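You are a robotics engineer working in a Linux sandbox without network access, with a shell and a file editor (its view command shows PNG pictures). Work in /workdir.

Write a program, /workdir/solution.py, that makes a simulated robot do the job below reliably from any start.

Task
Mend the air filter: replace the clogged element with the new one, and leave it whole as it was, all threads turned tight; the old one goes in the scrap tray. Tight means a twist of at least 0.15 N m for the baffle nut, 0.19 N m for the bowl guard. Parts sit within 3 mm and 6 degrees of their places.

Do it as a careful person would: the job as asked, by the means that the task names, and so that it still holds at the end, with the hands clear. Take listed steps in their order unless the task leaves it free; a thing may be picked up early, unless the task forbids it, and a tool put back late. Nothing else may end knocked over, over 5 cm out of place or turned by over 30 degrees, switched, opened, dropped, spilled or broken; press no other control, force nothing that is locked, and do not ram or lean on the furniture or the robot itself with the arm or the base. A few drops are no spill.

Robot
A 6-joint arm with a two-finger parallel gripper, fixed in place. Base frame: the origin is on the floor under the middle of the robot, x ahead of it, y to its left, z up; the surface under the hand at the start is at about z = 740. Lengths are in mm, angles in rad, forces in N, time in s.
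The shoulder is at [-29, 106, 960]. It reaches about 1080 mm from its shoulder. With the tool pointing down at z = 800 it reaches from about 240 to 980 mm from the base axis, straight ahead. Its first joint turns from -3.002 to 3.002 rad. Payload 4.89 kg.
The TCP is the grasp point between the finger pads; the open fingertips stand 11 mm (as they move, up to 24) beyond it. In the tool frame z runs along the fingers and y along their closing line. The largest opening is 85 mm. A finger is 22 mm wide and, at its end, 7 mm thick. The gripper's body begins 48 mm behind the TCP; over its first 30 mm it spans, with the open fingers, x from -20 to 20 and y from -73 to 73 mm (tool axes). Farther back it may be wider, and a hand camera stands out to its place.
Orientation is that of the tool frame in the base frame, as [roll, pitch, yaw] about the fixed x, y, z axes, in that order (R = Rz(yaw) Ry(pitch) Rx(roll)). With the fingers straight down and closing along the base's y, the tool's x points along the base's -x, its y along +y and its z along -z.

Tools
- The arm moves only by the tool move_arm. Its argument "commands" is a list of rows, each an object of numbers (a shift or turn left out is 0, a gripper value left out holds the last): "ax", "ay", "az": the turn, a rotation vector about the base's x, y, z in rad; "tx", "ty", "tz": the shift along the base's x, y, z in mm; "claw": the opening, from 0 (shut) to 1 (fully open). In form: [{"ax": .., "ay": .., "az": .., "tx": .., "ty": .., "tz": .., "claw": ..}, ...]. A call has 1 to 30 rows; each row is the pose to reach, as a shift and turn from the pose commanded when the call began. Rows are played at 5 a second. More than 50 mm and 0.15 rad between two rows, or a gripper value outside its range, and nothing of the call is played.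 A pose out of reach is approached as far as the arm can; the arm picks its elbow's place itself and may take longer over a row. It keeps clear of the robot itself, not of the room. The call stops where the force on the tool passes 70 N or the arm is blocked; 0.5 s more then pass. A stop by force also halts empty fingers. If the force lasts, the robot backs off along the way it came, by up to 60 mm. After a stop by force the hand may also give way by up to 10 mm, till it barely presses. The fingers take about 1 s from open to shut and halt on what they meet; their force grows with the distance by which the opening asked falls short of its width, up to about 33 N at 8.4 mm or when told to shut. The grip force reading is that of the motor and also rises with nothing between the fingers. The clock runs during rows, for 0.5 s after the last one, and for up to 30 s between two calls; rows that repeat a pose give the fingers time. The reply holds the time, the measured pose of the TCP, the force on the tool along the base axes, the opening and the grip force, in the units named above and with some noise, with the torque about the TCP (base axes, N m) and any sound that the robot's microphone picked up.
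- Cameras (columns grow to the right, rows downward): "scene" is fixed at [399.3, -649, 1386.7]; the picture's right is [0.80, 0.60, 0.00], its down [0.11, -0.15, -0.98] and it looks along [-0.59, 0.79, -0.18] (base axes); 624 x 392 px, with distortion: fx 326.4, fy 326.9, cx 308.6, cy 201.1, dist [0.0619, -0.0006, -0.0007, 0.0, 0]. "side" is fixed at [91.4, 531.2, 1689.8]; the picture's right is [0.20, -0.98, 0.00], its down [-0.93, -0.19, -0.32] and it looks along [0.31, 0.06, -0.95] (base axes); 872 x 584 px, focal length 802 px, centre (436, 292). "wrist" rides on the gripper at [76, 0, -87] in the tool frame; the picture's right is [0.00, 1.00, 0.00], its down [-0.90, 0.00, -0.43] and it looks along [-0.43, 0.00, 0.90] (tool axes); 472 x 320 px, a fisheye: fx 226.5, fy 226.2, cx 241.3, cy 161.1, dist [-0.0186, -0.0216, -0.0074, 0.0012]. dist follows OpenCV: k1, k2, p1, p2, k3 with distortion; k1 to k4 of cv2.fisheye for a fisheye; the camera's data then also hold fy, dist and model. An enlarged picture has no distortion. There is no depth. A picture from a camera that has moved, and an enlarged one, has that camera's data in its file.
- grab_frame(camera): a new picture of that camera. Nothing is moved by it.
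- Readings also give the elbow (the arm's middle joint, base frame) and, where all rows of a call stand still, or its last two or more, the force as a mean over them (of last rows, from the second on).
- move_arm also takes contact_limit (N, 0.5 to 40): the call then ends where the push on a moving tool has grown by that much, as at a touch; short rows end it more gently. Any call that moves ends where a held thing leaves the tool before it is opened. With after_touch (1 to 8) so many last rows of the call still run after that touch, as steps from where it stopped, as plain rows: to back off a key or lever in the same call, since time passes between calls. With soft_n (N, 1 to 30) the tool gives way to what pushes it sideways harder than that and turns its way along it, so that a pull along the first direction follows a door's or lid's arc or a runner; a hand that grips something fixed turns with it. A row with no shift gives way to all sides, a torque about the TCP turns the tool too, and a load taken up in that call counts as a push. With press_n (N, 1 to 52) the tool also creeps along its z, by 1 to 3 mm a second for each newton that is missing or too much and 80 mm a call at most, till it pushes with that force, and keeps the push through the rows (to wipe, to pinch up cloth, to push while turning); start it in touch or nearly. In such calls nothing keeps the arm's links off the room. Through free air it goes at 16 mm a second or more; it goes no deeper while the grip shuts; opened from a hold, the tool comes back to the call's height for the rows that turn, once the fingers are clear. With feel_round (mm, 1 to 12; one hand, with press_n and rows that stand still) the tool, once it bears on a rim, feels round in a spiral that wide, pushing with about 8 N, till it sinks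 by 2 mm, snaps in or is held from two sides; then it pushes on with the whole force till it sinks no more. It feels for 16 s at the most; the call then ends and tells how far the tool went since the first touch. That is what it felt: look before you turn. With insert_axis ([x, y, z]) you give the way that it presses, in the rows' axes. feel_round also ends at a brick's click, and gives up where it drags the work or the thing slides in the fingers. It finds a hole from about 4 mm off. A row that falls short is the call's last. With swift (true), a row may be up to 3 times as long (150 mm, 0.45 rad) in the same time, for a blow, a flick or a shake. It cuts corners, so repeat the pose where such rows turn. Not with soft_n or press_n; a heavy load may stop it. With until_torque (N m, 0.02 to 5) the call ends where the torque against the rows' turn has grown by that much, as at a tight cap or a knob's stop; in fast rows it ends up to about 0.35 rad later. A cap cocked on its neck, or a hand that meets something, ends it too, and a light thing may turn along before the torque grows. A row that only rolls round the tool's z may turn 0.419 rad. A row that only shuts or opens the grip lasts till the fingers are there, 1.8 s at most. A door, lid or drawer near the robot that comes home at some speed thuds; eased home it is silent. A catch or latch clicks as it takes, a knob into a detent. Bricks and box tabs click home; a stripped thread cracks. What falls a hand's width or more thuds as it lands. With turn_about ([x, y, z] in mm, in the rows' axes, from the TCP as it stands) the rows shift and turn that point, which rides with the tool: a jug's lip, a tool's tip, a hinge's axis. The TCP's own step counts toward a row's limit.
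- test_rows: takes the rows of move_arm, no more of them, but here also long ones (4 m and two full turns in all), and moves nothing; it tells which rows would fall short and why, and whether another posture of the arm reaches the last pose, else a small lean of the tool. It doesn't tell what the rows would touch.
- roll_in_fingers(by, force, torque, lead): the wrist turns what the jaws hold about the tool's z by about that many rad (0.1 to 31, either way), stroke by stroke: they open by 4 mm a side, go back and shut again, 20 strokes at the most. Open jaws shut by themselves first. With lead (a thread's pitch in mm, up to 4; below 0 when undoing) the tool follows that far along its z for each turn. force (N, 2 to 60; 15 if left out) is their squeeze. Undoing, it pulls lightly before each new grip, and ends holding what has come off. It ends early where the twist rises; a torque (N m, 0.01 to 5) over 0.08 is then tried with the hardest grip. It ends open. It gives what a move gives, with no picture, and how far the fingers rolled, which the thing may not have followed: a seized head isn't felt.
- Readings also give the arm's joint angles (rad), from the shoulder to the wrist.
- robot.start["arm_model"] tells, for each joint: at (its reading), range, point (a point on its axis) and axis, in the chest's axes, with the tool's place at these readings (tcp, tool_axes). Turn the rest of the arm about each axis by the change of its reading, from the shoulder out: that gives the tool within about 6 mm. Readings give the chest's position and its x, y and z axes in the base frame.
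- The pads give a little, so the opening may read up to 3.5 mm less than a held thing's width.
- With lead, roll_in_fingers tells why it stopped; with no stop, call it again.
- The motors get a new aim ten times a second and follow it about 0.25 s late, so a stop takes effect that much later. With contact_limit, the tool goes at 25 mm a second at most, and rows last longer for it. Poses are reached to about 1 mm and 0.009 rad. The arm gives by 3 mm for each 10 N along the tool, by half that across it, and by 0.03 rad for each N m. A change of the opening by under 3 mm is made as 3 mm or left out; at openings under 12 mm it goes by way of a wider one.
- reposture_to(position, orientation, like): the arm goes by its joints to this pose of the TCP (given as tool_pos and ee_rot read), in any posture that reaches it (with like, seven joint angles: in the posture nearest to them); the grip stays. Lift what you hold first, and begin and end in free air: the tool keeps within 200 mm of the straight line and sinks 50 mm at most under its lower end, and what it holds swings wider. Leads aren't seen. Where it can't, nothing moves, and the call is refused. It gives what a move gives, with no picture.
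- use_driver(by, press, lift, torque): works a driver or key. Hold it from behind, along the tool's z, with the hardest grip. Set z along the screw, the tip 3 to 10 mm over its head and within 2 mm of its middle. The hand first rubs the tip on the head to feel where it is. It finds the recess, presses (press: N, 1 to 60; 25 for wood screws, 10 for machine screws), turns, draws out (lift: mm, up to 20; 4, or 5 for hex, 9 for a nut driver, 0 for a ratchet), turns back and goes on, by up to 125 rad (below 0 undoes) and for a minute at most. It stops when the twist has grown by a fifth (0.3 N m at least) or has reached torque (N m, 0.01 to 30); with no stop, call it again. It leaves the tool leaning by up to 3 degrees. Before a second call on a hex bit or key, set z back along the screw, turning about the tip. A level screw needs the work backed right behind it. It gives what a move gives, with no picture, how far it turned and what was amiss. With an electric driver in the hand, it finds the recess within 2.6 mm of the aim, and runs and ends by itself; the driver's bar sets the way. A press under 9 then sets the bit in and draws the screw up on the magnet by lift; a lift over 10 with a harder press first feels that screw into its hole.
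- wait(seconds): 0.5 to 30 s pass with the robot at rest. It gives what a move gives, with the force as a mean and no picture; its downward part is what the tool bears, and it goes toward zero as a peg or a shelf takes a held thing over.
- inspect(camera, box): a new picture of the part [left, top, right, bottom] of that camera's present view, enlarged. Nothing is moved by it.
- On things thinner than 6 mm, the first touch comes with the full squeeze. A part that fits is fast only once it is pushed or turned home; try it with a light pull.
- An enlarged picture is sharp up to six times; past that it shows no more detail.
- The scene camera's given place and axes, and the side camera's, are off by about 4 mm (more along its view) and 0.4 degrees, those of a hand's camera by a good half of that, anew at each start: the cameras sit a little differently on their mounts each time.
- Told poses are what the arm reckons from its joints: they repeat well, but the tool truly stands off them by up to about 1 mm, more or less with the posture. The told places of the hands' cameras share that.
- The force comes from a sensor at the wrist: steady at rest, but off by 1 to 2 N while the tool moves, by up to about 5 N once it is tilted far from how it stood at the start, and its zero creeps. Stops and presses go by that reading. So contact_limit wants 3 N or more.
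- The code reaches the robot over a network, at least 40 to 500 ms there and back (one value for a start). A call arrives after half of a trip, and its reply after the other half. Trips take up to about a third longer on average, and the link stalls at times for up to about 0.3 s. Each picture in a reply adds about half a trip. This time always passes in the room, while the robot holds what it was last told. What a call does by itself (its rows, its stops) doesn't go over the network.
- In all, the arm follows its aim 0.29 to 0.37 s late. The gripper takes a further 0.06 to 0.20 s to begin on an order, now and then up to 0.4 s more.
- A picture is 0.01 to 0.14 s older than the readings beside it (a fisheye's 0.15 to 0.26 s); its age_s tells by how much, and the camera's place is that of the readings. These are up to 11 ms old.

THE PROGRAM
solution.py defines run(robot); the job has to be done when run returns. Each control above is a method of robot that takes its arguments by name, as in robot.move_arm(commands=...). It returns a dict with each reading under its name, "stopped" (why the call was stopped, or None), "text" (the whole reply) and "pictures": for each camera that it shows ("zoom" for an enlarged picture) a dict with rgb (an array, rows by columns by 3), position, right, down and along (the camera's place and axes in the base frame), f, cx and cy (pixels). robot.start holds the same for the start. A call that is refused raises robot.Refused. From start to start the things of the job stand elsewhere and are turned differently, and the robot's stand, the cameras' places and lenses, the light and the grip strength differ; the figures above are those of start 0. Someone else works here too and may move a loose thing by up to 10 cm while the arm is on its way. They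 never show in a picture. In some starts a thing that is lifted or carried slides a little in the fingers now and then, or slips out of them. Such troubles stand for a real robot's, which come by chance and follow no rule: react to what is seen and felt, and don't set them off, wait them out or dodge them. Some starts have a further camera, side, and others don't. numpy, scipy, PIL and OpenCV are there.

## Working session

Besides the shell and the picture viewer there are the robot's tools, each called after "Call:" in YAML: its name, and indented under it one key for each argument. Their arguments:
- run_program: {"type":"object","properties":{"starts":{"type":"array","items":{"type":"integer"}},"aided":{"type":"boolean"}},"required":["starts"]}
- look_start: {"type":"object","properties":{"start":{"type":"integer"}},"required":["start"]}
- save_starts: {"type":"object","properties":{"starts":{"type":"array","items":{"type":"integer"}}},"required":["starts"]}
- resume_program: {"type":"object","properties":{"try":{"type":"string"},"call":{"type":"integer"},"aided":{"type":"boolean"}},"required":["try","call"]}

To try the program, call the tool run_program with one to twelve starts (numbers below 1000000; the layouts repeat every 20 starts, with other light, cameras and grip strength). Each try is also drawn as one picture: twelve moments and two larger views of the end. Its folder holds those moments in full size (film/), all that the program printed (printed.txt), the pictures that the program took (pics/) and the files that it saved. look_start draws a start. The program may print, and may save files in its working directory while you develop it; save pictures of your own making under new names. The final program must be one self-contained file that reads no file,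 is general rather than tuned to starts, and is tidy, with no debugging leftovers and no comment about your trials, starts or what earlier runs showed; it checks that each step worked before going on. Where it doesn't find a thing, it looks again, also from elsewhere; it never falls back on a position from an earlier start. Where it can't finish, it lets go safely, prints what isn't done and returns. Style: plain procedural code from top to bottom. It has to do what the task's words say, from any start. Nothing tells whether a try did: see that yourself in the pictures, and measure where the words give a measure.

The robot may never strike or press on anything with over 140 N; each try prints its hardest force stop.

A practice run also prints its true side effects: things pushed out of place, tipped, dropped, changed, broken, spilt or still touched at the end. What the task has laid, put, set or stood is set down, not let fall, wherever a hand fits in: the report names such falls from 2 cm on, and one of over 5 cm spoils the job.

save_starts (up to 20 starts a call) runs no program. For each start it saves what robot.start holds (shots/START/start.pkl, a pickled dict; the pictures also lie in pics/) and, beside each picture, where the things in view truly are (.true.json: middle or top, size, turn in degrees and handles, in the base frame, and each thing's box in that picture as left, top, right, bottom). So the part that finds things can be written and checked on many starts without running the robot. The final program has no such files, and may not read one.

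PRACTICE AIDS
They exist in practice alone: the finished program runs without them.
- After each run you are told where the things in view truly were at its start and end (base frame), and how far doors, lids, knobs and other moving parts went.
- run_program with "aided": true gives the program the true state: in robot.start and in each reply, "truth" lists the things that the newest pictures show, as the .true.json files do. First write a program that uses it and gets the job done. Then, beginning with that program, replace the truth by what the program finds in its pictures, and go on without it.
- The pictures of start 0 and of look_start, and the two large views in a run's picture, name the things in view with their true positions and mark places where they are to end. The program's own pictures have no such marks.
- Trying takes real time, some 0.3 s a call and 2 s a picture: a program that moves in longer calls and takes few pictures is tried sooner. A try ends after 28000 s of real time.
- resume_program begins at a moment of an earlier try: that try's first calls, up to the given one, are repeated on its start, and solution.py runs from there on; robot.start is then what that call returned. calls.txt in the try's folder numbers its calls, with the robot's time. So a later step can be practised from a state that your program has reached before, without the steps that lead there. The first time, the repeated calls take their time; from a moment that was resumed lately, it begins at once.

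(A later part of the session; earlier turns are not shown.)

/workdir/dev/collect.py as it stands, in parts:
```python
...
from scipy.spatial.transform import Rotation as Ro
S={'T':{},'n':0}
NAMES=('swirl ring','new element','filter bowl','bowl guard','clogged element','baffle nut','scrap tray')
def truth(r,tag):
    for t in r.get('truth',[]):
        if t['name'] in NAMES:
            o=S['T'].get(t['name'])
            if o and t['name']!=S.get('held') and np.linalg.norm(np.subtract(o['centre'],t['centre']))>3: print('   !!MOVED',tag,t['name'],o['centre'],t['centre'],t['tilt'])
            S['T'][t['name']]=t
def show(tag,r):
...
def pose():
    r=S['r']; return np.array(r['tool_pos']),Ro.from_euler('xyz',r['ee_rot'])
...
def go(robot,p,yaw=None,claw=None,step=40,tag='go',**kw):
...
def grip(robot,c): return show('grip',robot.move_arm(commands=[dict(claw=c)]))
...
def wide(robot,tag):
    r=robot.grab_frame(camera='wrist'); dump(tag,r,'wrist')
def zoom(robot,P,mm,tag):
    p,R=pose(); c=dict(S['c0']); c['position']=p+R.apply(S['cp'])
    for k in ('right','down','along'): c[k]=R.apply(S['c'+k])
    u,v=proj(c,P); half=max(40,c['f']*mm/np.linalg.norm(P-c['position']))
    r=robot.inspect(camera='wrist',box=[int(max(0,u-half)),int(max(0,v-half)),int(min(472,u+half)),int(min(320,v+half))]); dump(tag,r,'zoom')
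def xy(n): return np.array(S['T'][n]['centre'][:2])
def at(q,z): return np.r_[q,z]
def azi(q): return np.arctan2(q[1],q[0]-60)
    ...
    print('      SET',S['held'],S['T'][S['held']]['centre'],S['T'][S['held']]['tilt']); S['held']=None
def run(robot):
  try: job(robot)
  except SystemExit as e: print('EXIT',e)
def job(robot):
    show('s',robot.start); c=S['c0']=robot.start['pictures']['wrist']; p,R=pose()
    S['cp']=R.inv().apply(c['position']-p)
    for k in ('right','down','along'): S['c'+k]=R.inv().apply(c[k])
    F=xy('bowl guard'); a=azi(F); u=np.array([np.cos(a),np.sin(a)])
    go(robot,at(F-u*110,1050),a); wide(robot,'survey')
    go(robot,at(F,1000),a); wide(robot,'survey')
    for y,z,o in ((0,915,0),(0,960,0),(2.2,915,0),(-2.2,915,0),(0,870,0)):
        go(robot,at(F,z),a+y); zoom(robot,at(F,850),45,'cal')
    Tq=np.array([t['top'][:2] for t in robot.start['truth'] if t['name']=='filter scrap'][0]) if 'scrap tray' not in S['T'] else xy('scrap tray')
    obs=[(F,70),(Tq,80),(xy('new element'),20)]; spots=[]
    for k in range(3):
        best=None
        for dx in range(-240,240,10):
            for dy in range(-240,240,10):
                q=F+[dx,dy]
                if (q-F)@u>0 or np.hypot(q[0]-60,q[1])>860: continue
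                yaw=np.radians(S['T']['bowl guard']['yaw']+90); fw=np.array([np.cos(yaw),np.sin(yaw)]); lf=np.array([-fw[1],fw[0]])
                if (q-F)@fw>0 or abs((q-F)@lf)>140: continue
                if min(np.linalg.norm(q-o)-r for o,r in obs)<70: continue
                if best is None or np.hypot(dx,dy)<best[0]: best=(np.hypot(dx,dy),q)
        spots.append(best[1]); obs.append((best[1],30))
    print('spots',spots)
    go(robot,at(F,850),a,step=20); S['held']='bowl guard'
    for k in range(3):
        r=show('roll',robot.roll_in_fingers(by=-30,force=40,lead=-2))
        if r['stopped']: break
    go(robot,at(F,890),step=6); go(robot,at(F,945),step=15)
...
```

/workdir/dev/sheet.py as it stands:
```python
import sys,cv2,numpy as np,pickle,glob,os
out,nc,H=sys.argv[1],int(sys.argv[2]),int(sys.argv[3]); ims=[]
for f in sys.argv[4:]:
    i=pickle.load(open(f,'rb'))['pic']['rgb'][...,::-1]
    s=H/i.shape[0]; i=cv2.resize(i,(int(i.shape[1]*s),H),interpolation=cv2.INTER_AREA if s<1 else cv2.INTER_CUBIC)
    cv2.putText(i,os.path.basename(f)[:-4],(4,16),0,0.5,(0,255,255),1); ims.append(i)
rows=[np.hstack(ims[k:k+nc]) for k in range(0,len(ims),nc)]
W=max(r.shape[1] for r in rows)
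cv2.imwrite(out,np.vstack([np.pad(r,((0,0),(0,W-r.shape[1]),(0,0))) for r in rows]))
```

View /workdir/view/m.png

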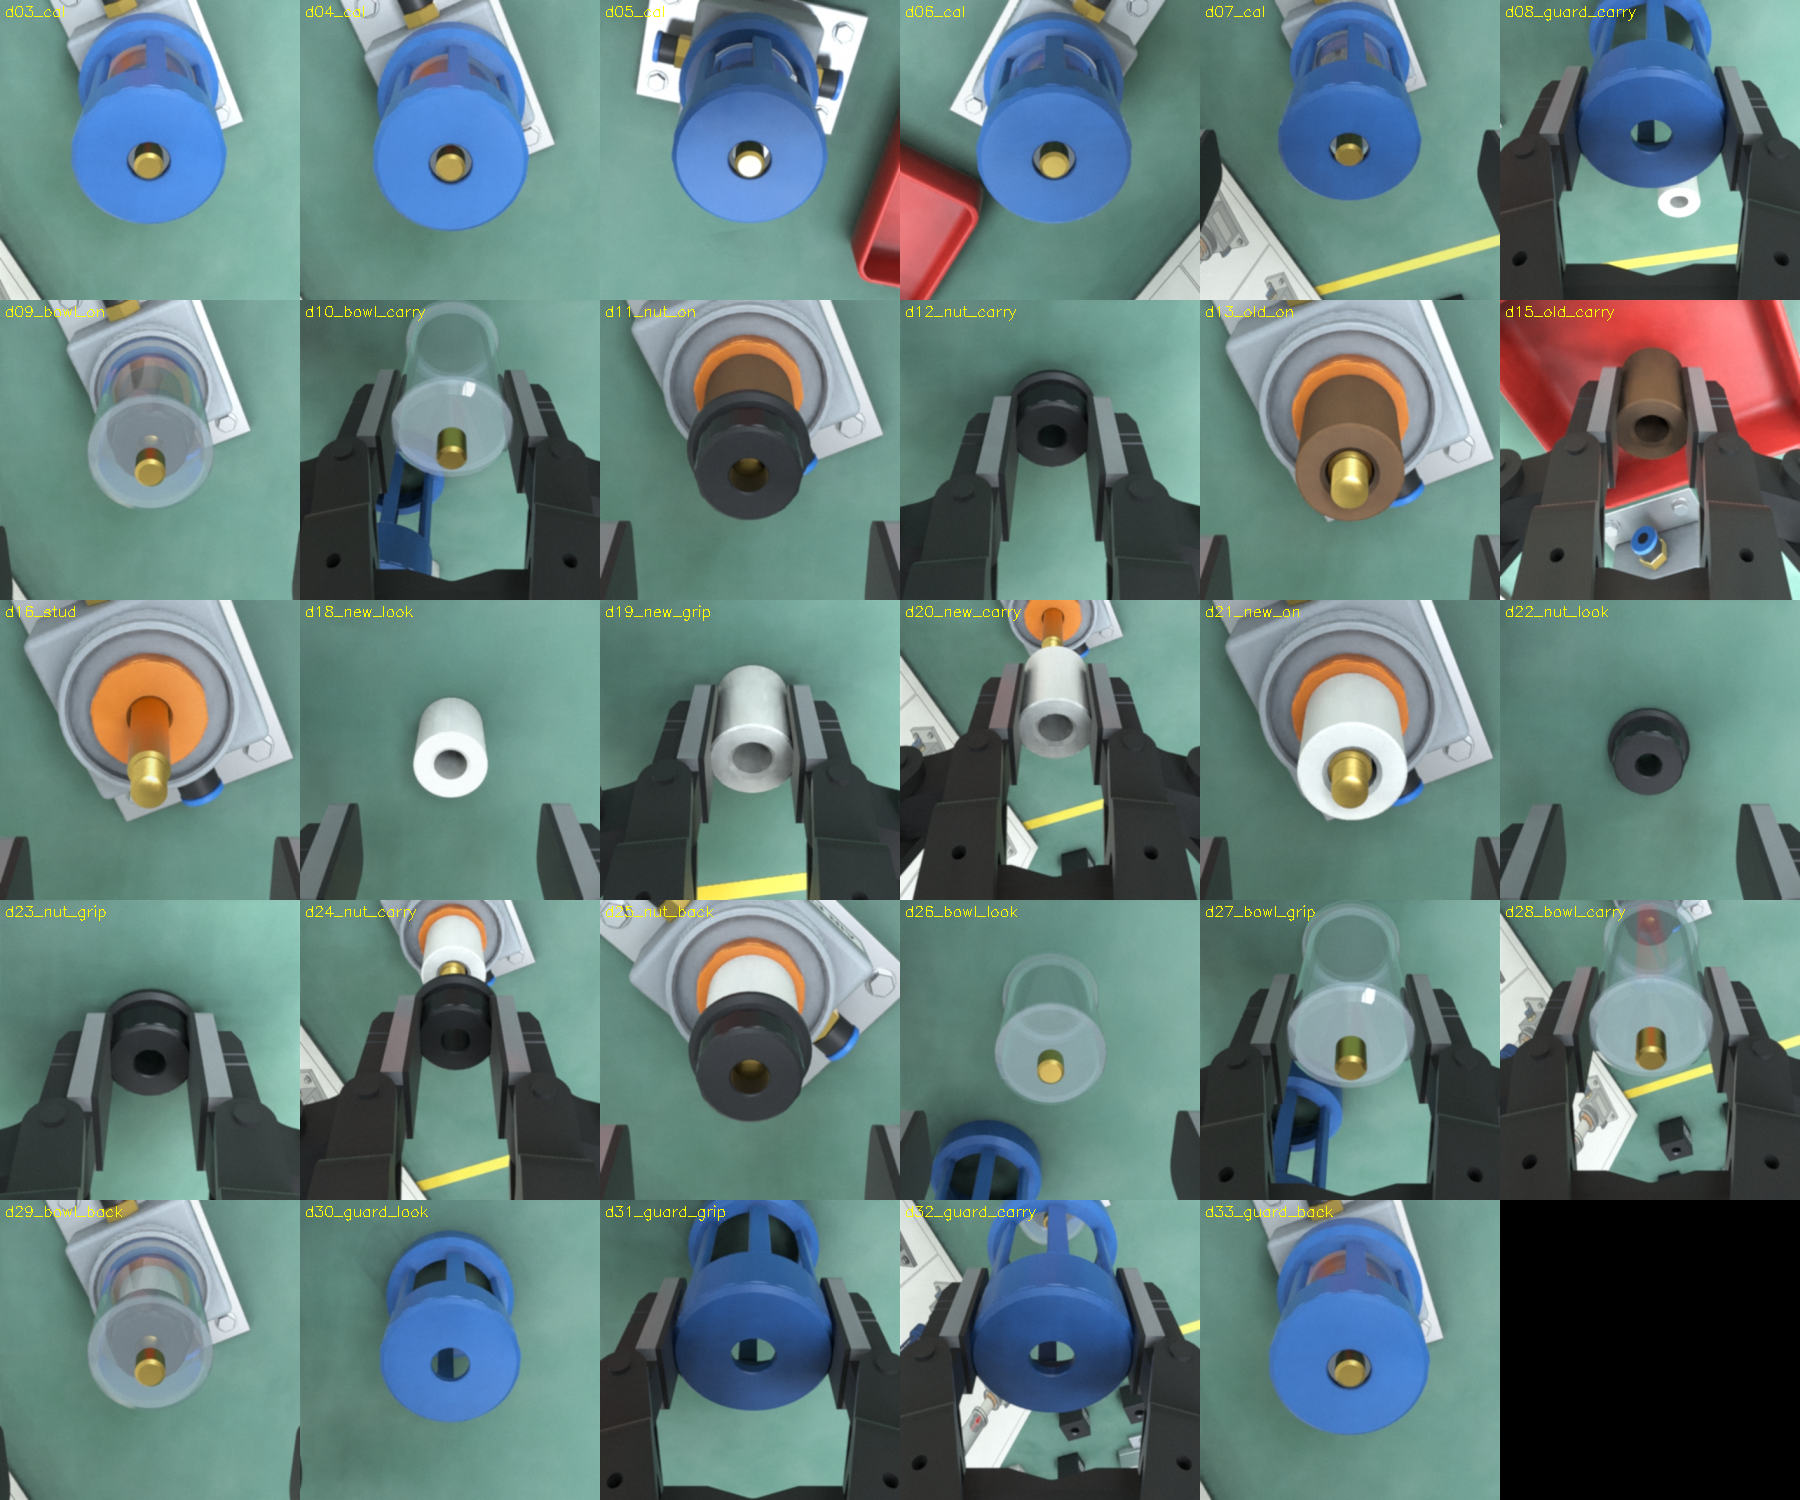

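```bash
cd /workdir; python3 - <<'E'
s=open('dev/collect.py').read()
s=s[:s.index('def run(robot)')]
s=s.replace("S={'T':{},'n':0}","S={'T':{},'n':0}\nimport builtins\nLOG=open('log.txt','w')\ndef print(*a): builtins.print(*a,file=LOG,flush=True)")
s+='''
def run(robot):
    show('s',robot.start); c=S['c0']=robot.start['pictures']['wrist']; p,R=pose()
    S['cp']=R.inv().apply(c['position']-p)
    for k in ('right','down','along'): S['c'+k]=R.inv().apply(c[k])
    F=xy('bowl guard'); a=azi(F); u=np.array([np.cos(a),np.sin(a)])
    go(robot,at(F-u*110,1050),a); wide(robot,'survey')
    go(robot,at(F,1000),a); wide(robot,'survey')
    for y,z,o in ((0,915,0),(0,960,0),(2.2,915,0),(-2.2,915,0),(0,870,0)):
        go(robot,at(F,z),a+y); zoom(robot,at(F,850),45,'cal')
    go(robot,at(F,910),a)
    yaw=np.radians(S['T']['bowl guard']['yaw']+90); fw=np.array([np.cos(yaw),np.sin(yaw)]); lf=np.array([-fw[1],fw[0]])
    P=[F-fw*215+lf*80,F-fw*230-lf*40]
    name='new element'
    for k in range(8):
        for j in range(3):
            q=xy(name); go(robot,at(q,910),azi(q),claw=.55); go(robot,at(q,840))
            zoom(robot,at(q,760),50,'new_look')
            if np.linalg.norm(q-xy(name))<2: break
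            go(robot,at(q,900))
        if S['T'][name]['tilt']>10:
            go(robot,at(q,900)); wide(robot,'lying'); break
        go(robot,at(q,774),step=20); grip(robot,0); S['held']=name
        if k==0: zoom(robot,at(q,770),40,'new_grip')
        go(robot,at(q,910)); q=P[k%2]; go(robot,at(q,910),azi(q)); go(robot,at(q,790)); zoom(robot,at(q,780),40,'new_carry')
        if S['r']['finger_gap']<15:
            S['held']=None; go(robot,at(q,960),claw=1); wide(robot,'lost'); continue
        go(robot,at(q,760),step=4,contact_limit=4); grip(robot,.55); S['held']=None; go(robot,at(q,910))
        truth(robot.inspect(camera='wrist',box=[180,100,300,220]),'x')
'''
open('solution.py','w').write(s); open('dev/carrytest.py','w').write(s)
E
```

```text
(no output)
```

Call:
run_program:
  starts: [21,22,25,26,27,29,31,32]
  aided: true

```text
start 21: the program ran to its end; ended at 157 s after 119 calls; force stops 0; side effects: none; picture: runs/010_start21/film.png
truly, at the start (base frame, mm): swirl ring middle [357.0, 730.0, 788.0], turned -90.0 degrees; new element middle [428.0, 658.0, 757.0], turned -64.0 degrees; filter bowl middle [357.0, 730.0, 822.0], turned -90.0 degrees; baffle nut middle [357.0, 730.0, 834.0], turned -90.0 degrees; bowl guard middle [357.0, 730.0, 817.0], turned -90.0 degrees; clogged element middle [357.0, 730.0, 809.0], turned -90.0 degrees; filter scrap top [284.0, 591.0, 744.0], turned -115.0 degrees; blue cloth middle [483.0, 159.0, 762.0], its own corners [[404.0, 218.0, 756.0], [462.0, 155.0, 741.0], [422.0, 100.0, 760.0], [570.0, 223.0, 741.0]], 26% lying open
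truly, at the end (base frame, mm): swirl ring middle [357.0, 730.0, 788.0], turned -90.0 degrees; new element middle [126.0, 690.0, 757.0], turned -28.0 degrees; filter bowl middle [357.0, 730.0, 822.0], turned -90.0 degrees; baffle nut middle [357.0, 730.0, 834.0], turned -90.0 degrees; bowl guard middle [357.0, 730.0, 817.0], turned -90.0 degrees; clogged element middle [357.0, 730.0, 809.0], turned -90.0 degrees; filter scrap top [284.0, 591.0, 744.0], turned -115.0 degrees; scrap tray middle [284.0, 591.0, 755.0], turned -115.0 degrees; solenoid coil middle [377.0, 1013.0, 754.0], turned -90.0 degrees

start 22: the program ran to its end; ended at 165 s after 121 calls; force stops 0; side effects: none; picture: runs/010_start22/film.png
truly, at the start (base frame, mm): swirl ring middle [357.0, 780.0, 788.0], turned -90.0 degrees; new element middle [274.0, 762.0, 757.0], turned -89.0 degrees; filter bowl middle [357.0, 780.0, 822.0], turned -90.0 degrees; baffle nut middle [357.0, 780.0, 834.0], turned -90.0 degrees; bowl guard middle [357.0, 780.0, 817.0], turned -90.0 degrees; clogged element middle [357.0, 780.0, 809.0], turned -90.0 degrees; filter scrap top [297.0, 653.0, 744.0], turned -115.0 degrees; blue cloth middle [483.0, 209.0, 762.0], its own corners [[404.0, 268.0, 756.0], [462.0, 205.0, 741.0], [422.0, 150.0, 760.0], [570.0, 273.0, 741.0]], 26% lying open; sealant stick middle [455.0, -5.0, 774.0], turned -82.0 degrees; oil bottle middle [530.0, -40.0, 787.0], turned -82.0 degrees; seal jar middle [375.0, -40.0, 768.0], turned -82.0 degrees; grease tin middle [285.0, -40.0, 761.0], turned -82.0 degrees
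truly, at the end (base frame, mm): swirl ring middle [357.0, 780.0, 788.0], turned -90.0 degrees; new element middle [127.0, 740.0, 757.0], turned -72.0 degrees; filter bowl middle [357.0, 780.0, 822.0], turned -90.0 degrees; baffle nut middle [357.0, 780.0, 834.0], turned -90.0 degrees; bowl guard middle [357.0, 780.0, 817.0], turned -90.0 degrees; clogged element middle [357.0, 780.0, 809.0], turned -90.0 degrees; filter scrap top [297.0, 653.0, 744.0], turned -115.0 degrees; scrap tray middle [297.0, 653.0, 755.0], turned -115.0 degrees; solenoid coil middle [377.0, 1063.0, 754.0], turned -90.0 degrees

start 25: the program ran to its end; ended at 146 s after 121 calls; force stops 0; side effects: none; picture: runs/010_start25/film.png
truly, at the start (base frame, mm): swirl ring middle [357.0, 630.0, 788.0], turned -90.0 degrees; new element middle [388.0, 797.0, 757.0], turned 93.0 degrees; filter bowl middle [357.0, 630.0, 822.0], turned -90.0 degrees; bowl guard middle [357.0, 630.0, 817.0], turned -90.0 degrees; clogged element middle [357.0, 630.0, 809.0], turned -90.0 degrees; filter scrap top [390.0, 466.0, 744.0], turned -118.0 degrees
truly, at the end (base frame, mm): swirl ring middle [357.0, 630.0, 788.0], turned -90.0 degrees; new element middle [127.0, 590.0, 757.0], turned 106.0 degrees; filter bowl middle [357.0, 630.0, 822.0], turned -90.0 degrees; baffle nut middle [357.0, 630.0, 834.0], turned -90.0 degrees; bowl guard middle [357.0, 630.0, 817.0], turned -90.0 degrees; clogged element middle [357.0, 630.0, 809.0], turned -90.0 degrees; filter scrap top [390.0, 466.0, 744.0], turned -118.0 degrees; scrap tray middle [390.0, 466.0, 755.0], turned -118.0 degrees; solenoid coil middle [377.0, 913.0, 754.0], turned -90.0 degrees

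start 26: the program ran to its end; ended at 150 s after 125 calls; force stops 0; side effects: none; picture: runs/010_start26/film.png
truly, at the start (base frame, mm): swirl ring middle [357.0, 680.0, 788.0], turned -90.0 degrees; new element middle [238.0, 705.0, 757.0], turned -154.0 degrees; filter bowl middle [357.0, 680.0, 822.0], turned -90.0 degrees; bowl guard middle [357.0, 680.0, 817.0], turned -90.0 degrees; clogged element middle [357.0, 680.0, 809.0], turned -90.0 degrees; filter scrap top [364.0, 499.0, 744.0], turned -83.0 degrees; scrap tray middle [364.0, 499.0, 755.0], turned -83.0 degrees; air filter leaflet middle [591.0, 671.0, 873.0], turned -82.0 degrees
truly, at the end (base frame, mm): swirl ring middle [357.0, 680.0, 788.0], turned -90.0 degrees; new element middle [128.0, 640.0, 757.0], turned -152.0 degrees; filter bowl middle [357.0, 680.0, 822.0], turned -90.0 degrees; baffle nut middle [357.0, 680.0, 834.0], turned -90.0 degrees; bowl guard middle [357.0, 680.0, 817.0], turned -90.0 degrees; clogged element middle [357.0, 680.0, 809.0], turned -90.0 degrees; filter scrap top [364.0, 499.0, 744.0], turned -83.0 degrees; scrap tray middle [364.0, 499.0, 755.0], turned -83.0 degrees; solenoid coil middle [377.0, 963.0, 754.0], turned -90.0 degrees

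start 27: the program ran to its end; ended at 142 s after 121 calls; force stops 0; side effects: none; picture: runs/010_start27/film.png
truly, at the start (base frame, mm): swirl ring middle [407.0, 630.0, 788.0], turned -90.0 degrees; new element middle [494.0, 701.0, 757.0], turned 160.0 degrees; filter bowl middle [407.0, 630.0, 822.0], turned -90.0 degrees; bowl guard middle [407.0, 630.0, 817.0], turned -90.0 degrees; clogged element middle [407.0, 630.0, 809.0], turned -90.0 degrees; filter scrap top [457.0, 481.0, 744.0], turned -85.0 degrees
truly, at the end (base frame, mm): swirl ring middle [407.0, 630.0, 788.0], turned -90.0 degrees; new element middle [177.0, 591.0, 757.0], turned -174.0 degrees; filter bowl middle [407.0, 630.0, 822.0], turned -90.0 degrees; baffle nut middle [407.0, 630.0, 834.0], turned -90.0 degrees; bowl guard middle [407.0, 630.0, 817.0], turned -90.0 degrees; clogged element middle [407.0, 630.0, 809.0], turned -90.0 degrees; filter scrap top [457.0, 481.0, 744.0], turned -85.0 degrees; scrap tray middle [457.0, 481.0, 755.0], turned -85.0 degrees; solenoid coil middle [427.0, 913.0, 754.0], turned -90.0 degrees

start 29: the program ran to its end; ended at 145 s after 119 calls; force stops 0; side effects: none; picture: runs/010_start29/film.png
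truly, at the start (base frame, mm): new element middle [433.0, 730.0, 757.0], turned 110.0 degrees; filter bowl middle [357.0, 780.0, 822.0], turned -90.0 degrees; bowl guard middle [357.0, 780.0, 817.0], turned -90.0 degrees; clogged element middle [357.0, 780.0, 809.0], turned -90.0 degrees; filter scrap top [385.0, 603.0, 744.0], turned -87.0 degrees; blue cloth middle [483.0, 209.0, 762.0], its own corners [[404.0, 268.0, 756.0], [462.0, 205.0, 741.0], [422.0, 150.0, 760.0], [570.0, 273.0, 741.0]], 26% lying open
truly, at the end (base frame, mm): new element middle [127.0, 740.0, 757.0], turned 152.0 degrees; filter bowl middle [357.0, 780.0, 822.0], turned -90.0 degrees; baffle nut middle [357.0, 780.0, 834.0], turned -90.0 degrees; bowl guard middle [357.0, 780.0, 817.0], turned -90.0 degrees; clogged element middle [357.0, 780.0, 809.0], turned -90.0 degrees; filter scrap top [385.0, 603.0, 744.0], turned -87.0 degrees; scrap tray middle [385.0, 603.0, 755.0], turned -87.0 degrees; solenoid coil middle [377.0, 1063.0, 754.0], turned -90.0 degrees

start 31: the program ran to its end; ended at 149 s after 121 calls; force stops 0; side effects: none; picture: runs/010_start31/film.png
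truly, at the start (base frame, mm): swirl ring middle [357.0, 630.0, 788.0], turned -90.0 degrees; new element middle [466.0, 561.0, 757.0], turned -158.0 degrees; filter bowl middle [357.0, 630.0, 822.0], turned -90.0 degrees; bowl guard middle [357.0, 630.0, 817.0], turned -90.0 degrees; clogged element middle [357.0, 630.0, 809.0], turned -90.0 degrees; filter scrap top [333.0, 461.0, 744.0], turned -93.0 degrees; blue cloth middle [483.0, 59.0, 762.0], its own corners [[404.0, 118.0, 756.0], [462.0, 55.0, 741.0], [422.0, 0.0, 760.0], [570.0, 123.0, 741.0]], 26% lying open
truly, at the end (base frame, mm): new element middle [127.0, 590.0, 757.0], turned -119.0 degrees; filter bowl middle [357.0, 630.0, 822.0], turned -90.0 degrees; baffle nut middle [357.0, 630.0, 834.0], turned -90.0 degrees; bowl guard middle [357.0, 630.0, 817.0], turned -90.0 degrees; clogged element middle [357.0, 630.0, 809.0], turned -90.0 degrees; filter scrap top [333.0, 461.0, 744.0], turned -93.0 degrees; scrap tray middle [333.0, 461.0, 755.0], turned -93.0 degrees; solenoid coil middle [377.0, 913.0, 754.0], turned -90.0 degrees

start 32: the program ran to its end; ended at 145 s after 119 calls; force stops 0; side effects: none; picture: runs/010_start32/film.png
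truly, at the start (base frame, mm): swirl ring middle [357.0, 780.0, 788.0], turned -90.0 degrees; new element middle [228.0, 840.0, 757.0], turned 115.0 degrees; filter bowl middle [357.0, 780.0, 822.0], turned -90.0 degrees; bowl guard middle [357.0, 780.0, 817.0], turned -90.0 degrees; clogged element middle [357.0, 780.0, 809.0], turned -90.0 degrees; filter scrap top [325.0, 604.0, 744.0], turned -95.0 degrees
truly, at the end (base frame, mm): swirl ring middle [357.0, 780.0, 788.0], turned -90.0 degrees; new element middle [128.0, 741.0, 757.0], turned 116.0 degrees; filter bowl middle [357.0, 780.0, 822.0], turned -90.0 degrees; baffle nut middle [357.0, 780.0, 834.0], turned -90.0 degrees; bowl guard middle [357.0, 780.0, 817.0], turned -90.0 degrees; clogged element middle [357.0, 780.0, 809.0], turned -90.0 degrees; filter scrap top [325.0, 604.0, 744.0], turned -95.0 degrees; scrap tray middle [325.0, 604.0, 755.0], turned -95.0 degrees; solenoid coil middle [377.0, 1063.0, 754.0], turned -90.0 degrees
```

```bash
cd /workdir; for d in runs/010_*; do echo == $d; grep -h 'MOVED' $d/log.txt;  grep -h 'HELD new_carry' $d/log.txt | tr -s ' ' | cut -c17- | tr '\n' ';'; echo; grep -h 'STOP' $d/log.txt | grep -v 'as much as was asked' | cut -c1-300; done
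```

```text
== runs/010_start21
[ 0. 2.9 -40.6] 0;[ -1.1 1.5 -16.6] 0;[ -0.2 0.2 -17.7] 0;[ -0.4 0.1 -17.6] 0;[ -0.2 -0.3 -16.9] 0;[ -0.4 0.2 -15.5] 0;[ -0.9 -0.3 -16.4] 0;[ -0.6 -0.5 -17. ] 0;
go t 39.5 [142.0, 810.1, 797.6] [-3.135, -0.007, -1.677] F [-0.7, 0.4, 0.8] T [-0.05, -0.08, 0.02] gap 5.2 0.0 STOP stopped in row 3: the held thing left the tool; the commanded pose is now the measured one {'heard': 'thud'}
== runs/010_start22
[ -0.5 -1.1 -17.1] 1;[ -0.3 -0.6 -17.2] 0;[ 0.2 0.5 -16.6] 0;[ -0.5 0.7 -17.2] 0;[ -0.6 -0.2 -16.7] 0;[ 0. -0.4 -17.2] 1;[ -0.2 0.3 -17.5] 0;[ -0.7 -0.5 -16.6] 0;
== runs/010_start25
[ 0.4 0.3 -16.8] 0;[ 0.9 0.3 -16.6] 0;[ 0.5 0.5 -17.4] 0;[ -0.2 -1.5 -16.3] 0;[ 0.1 -1.2 -17.3] 0;[ 0.2 -0.5 -17.1] 0;[ -0.2 0. -17.1] 0;[ 0.4 -0.6 -17.8] 0;
== runs/010_start26
   !!MOVED go new element [128.0, 640.0, 757.0] [107.0, 621.0, 757.0] 0
   !!MOVED new_look new element [107.0, 621.0, 757.0] [89.0, 604.0, 757.0] 0
   !!MOVED go new element [89.0, 604.0, 757.0] [77.0, 592.0, 757.0] 0
[ 0.1 0. -16.5] 0;[ -0.2 -0.6 -17.4] 0;[ 0.8 -0.3 -16.7] 0;[ 0. -0.5 -18. ] 0;[ 0.9 -0.3 -16.2] 0;[ 0.1 -0.1 -17.2] 1;[ 0.6 0.2 -15.8] 0;[ 0.8 -0.2 -17.9] 1;
== runs/010_start27
[ -0.5 -0.1 -16.9] 0;[ 0. 0.6 -17. ] 0;[ 0.4 0.2 -17.9] 0;[ 0.6 0.3 -16.2] 1;[ 0.7 -0.5 -17.6] 0;[ 0.2 0.1 -16.4] 0;[ -0.1 -1.3 -16.7] 0;[ 0.5 0.9 -17.2] 0;
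== runs/010_start29
   !!MOVED go new element [143.0, 859.0, 757.0] [213.0, 855.0, 757.0] 0
[ 0.3 -0.8 -16.9] 0;[ 0.5 -0.1 -17.5] 0;[ 0.7 -0.9 -17. ] 0;[ 85.8 115. -32.7] 0;[ -0.1 -0.4 -17.1] 0;[ 0. 0.2 -17.3] 0;[ 0.5 0.2 -16.6] 0;[ 0.4 -0.4 -16.7] 0;
== runs/010_start31
[ 0.1 0.4 -16.8] 0;[ 0.1 0.1 -17.2] 1;[ 0. 0.3 -16.1] 0;[ 0.4 0.8 -14. ] 0;[ 0.3 -0.6 -16.9] 0;[ 0.5 0.6 -17.1] 0;[ 0. 0.2 -16.3] 0;[ 0.1 -0.4 -16.9] 0;
== runs/010_start32
   !!MOVED go new element [142.0, 860.0, 757.0] [122.0, 794.0, 757.0] 0
[ 0.1 0.8 -16.7] 0;[ 0.8 -0.1 -16. ] 0;[ 0.7 -0.5 -16.7] 1;[ 0.5 0.8 -17.5] 0;[ 0.1 -0.1 -16.6] 1;[ -4.8 53.8 -32.9] 0;[ 0.3 0.7 -17.3] 1;[ 0.2 0.5 -16.8] 1;
```

```bash
cd /workdir; f() { sed -E 's/\] \[.*gap/] gap/; s/\{\}//' | cut -c1-170; }; grep -B4 -A3 'left the tool' runs/010_start21/log.txt | f; echo; grep -B3 -A2 MOVED runs/010_start26/log.txt | f; echo; grep -B3 -A2 MOVED runs/010_start29/log.txt | f; echo; grep -B3 -A2 MOVED runs/010_start32/log.txt | f; python3 dev/sheet.py view/m.png 4 320 runs/010_start*/d01_survey.pkl runs/010_start2[1267]/d02_survey.pkl
```

```text
go t 35.3 [427.9, 657.6, 910.5] gap 24.0 28.6  
      held new element [  1.1   2.4 -17.5] 1
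go t 37.9 [142.2, 810.8, 909.2] gap 24.0 29.8  
      held new element [ -1.2   2.2 -17.2] 1
go t 39.5 [142.0, 810.1, 797.6] gap 5.2 0.0 STOP stopped in row 3: the held thing left the tool; the commanded pose is now the measured one {'heard': 'thud'}
      held new element [  0.    2.9 -40.6] 0
      HELD new_carry [  0.    2.9 -40.6] 0
go t 41.6 [141.8, 809.8, 960.4] gap 85.2 0.0  

go t 116.5 [127.2, 639.8, 909.8] gap 46.9 0.1  
go t 117.5 [128.0, 639.8, 910.0] gap 46.9 0.1  
go t 118.7 [128.3, 640.2, 840.6] gap 46.9 0.1  
   !!MOVED go new element [128.0, 640.0, 757.0] [107.0, 621.0, 757.0] 0
   !!MOVED new_look new element [107.0, 621.0, 757.0] [89.0, 604.0, 757.0] 0
go t 120.0 [127.1, 640.2, 899.4] gap 46.9 0.0  
   !!MOVED go new element [89.0, 604.0, 757.0] [77.0, 592.0, 757.0] 0
go t 121.1 [77.6, 591.7, 910.4] gap 46.9 0.1  
go t 122.3 [77.2, 592.2, 840.6] gap 46.9 0.0  

go t 72.3 [143.8, 859.3, 910.8] gap 47.3 0.2  
go t 73.5 [142.6, 858.8, 839.5] gap 47.3 0.1  
go t 75.2 [142.7, 859.2, 774.4] gap 47.3 0.0  
   !!MOVED go new element [143.0, 859.0, 757.0] [213.0, 855.0, 757.0] 0
grip t 76.7 [143.0, 859.2, 774.4] gap 0.0 23.3  
go t 78.3 [143.0, 859.2, 910.4] gap 0.0 23.8  

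go t 102.9 [142.0, 860.3, 910.0] gap 47.2 0.1  
go t 104.1 [142.0, 860.3, 839.7] gap 47.2 0.0  
go t 105.8 [142.3, 859.3, 774.2] gap 47.2 0.1  
   !!MOVED go new element [142.0, 860.0, 757.0] [122.0, 794.0, 757.0] 0
grip t 107.3 [142.3, 859.3, 774.3] gap 0.0 18.9  
go t 108.9 [142.1, 860.2, 909.4] gap 0.0 18.7  
```

View /workdir/view/m.png

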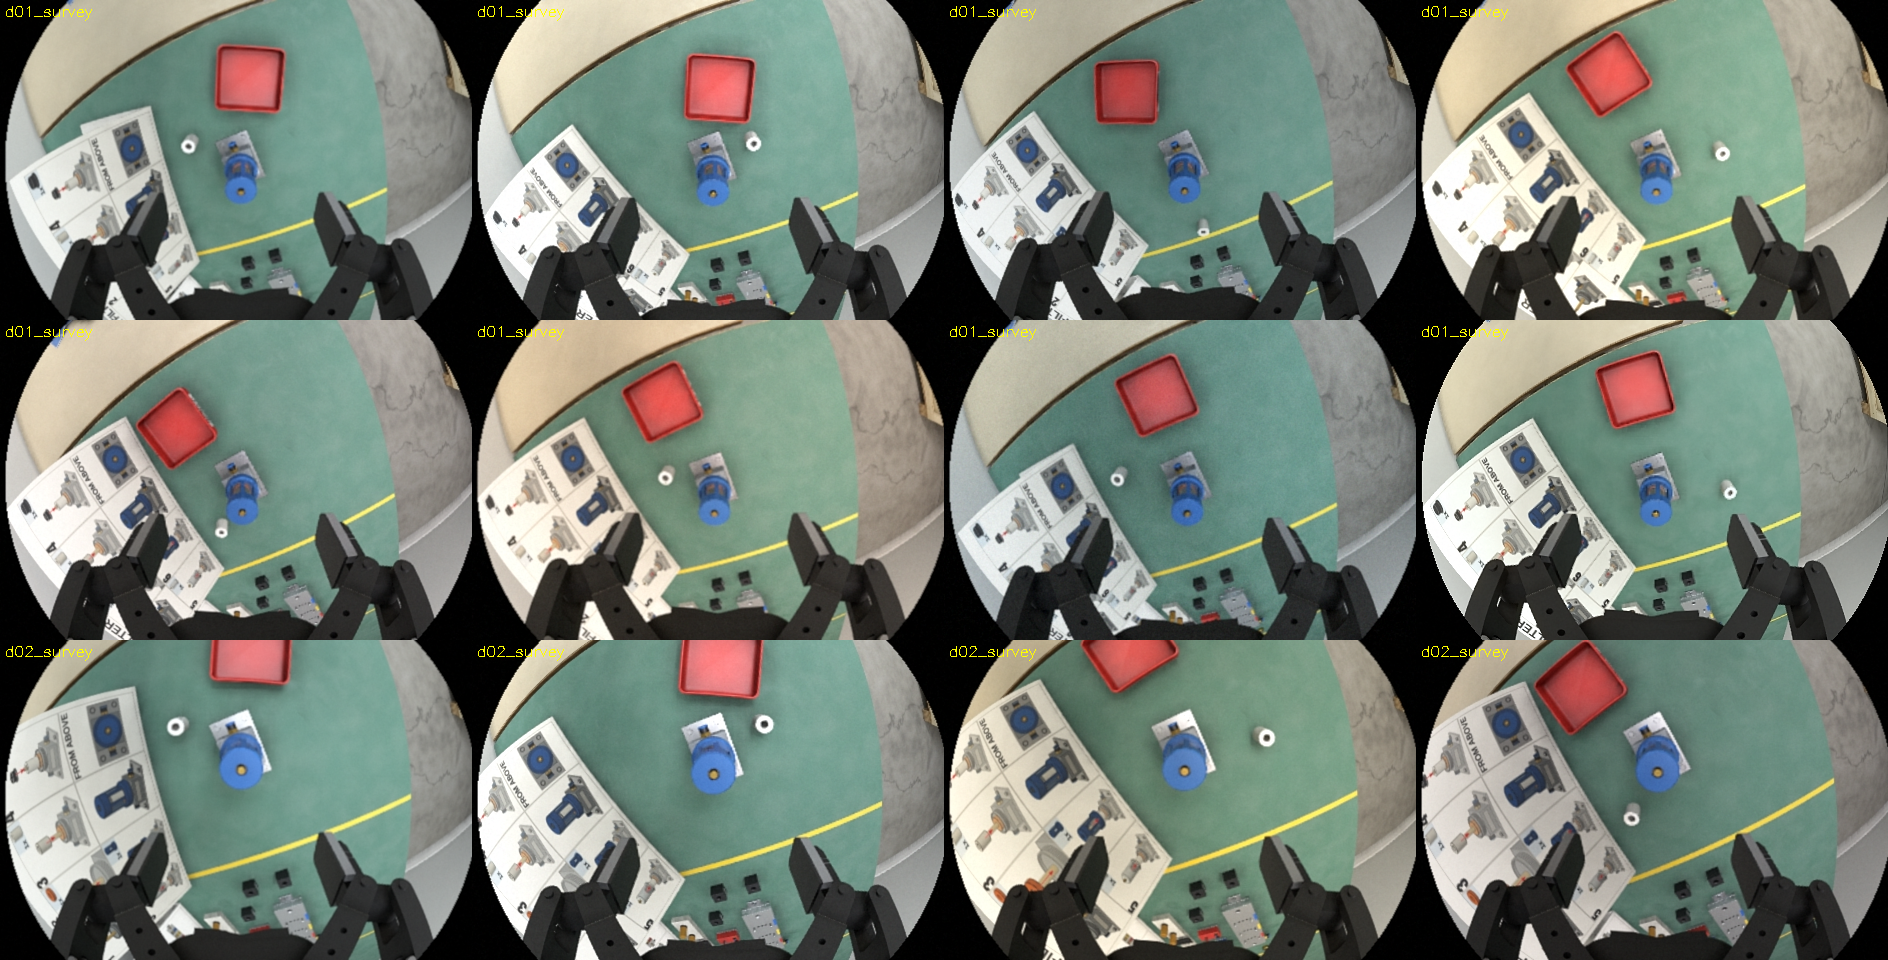

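```bash
cd /workdir; cat > dev/rect.py <<'E'
# rectify zoom pictures onto horizontal planes about the true axis to read off part sizes
import pickle,sys,cv2,numpy as np,glob
def proj(c,P):
    d=P-c['position']; z=d@c['along']
    return np.stack([c['cx']+c['f']*(d@c['right'])/z,c['cy']+c['f']*(d@c['down'])/z],-1)
out=[]
for tag,name,z,half in (('03_cal','bowl guard',856,32),('guard_look','bowl guard',818,32),('bowl_look','filter bowl',808,26),('nut_look','baffle nut',756,18),('new_look','new element',774,18),('stud','swirl ring',792,30)):
    d=pickle.load(open(glob.glob(f'runs/009_start10/d*{tag}.pkl')[0],'rb')); c=d['pic']; q=d['truth'][name]['centre']
    g=np.linspace(-half,half,600); X,Y=np.meshgrid(g,g)
    r=c['right'][:2]/np.linalg.norm(c['right'][:2]); dn=c['down'][:2]/np.linalg.norm(c['down'][:2])
    P=np.dstack([q[0]+X*r[0]+Y*dn[0],q[1]+X*r[1]+Y*dn[1],np.full_like(X,z)])
    uv=proj(c,P).astype('f4'); im=cv2.remap(c['rgb'],uv[...,0],uv[...,1],cv2.INTER_CUBIC)
    if 'nut' in tag: im=(255*(im/255.)**.55).astype('u1')
    im=im[...,::-1].copy()
    for k in range(-half,half+1):
        x=int((k+half)/2/half*599); cv2.line(im,(x,0),(x,16 if k%5==0 else 7),(0,0,255),1); cv2.line(im,(0,x),(16 if k%5==0 else 7,x),(0,0,255),1)
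    cv2.putText(im,f'{tag} +-{half}',(20,590),0,.6,(0,255,255),1); out.append(im)
cv2.imwrite('view/m.png',np.vstack([np.hstack(out[:3]),np.hstack(out[3:])]))
E
python3 dev/rect.py
```

```text
(no output)
```

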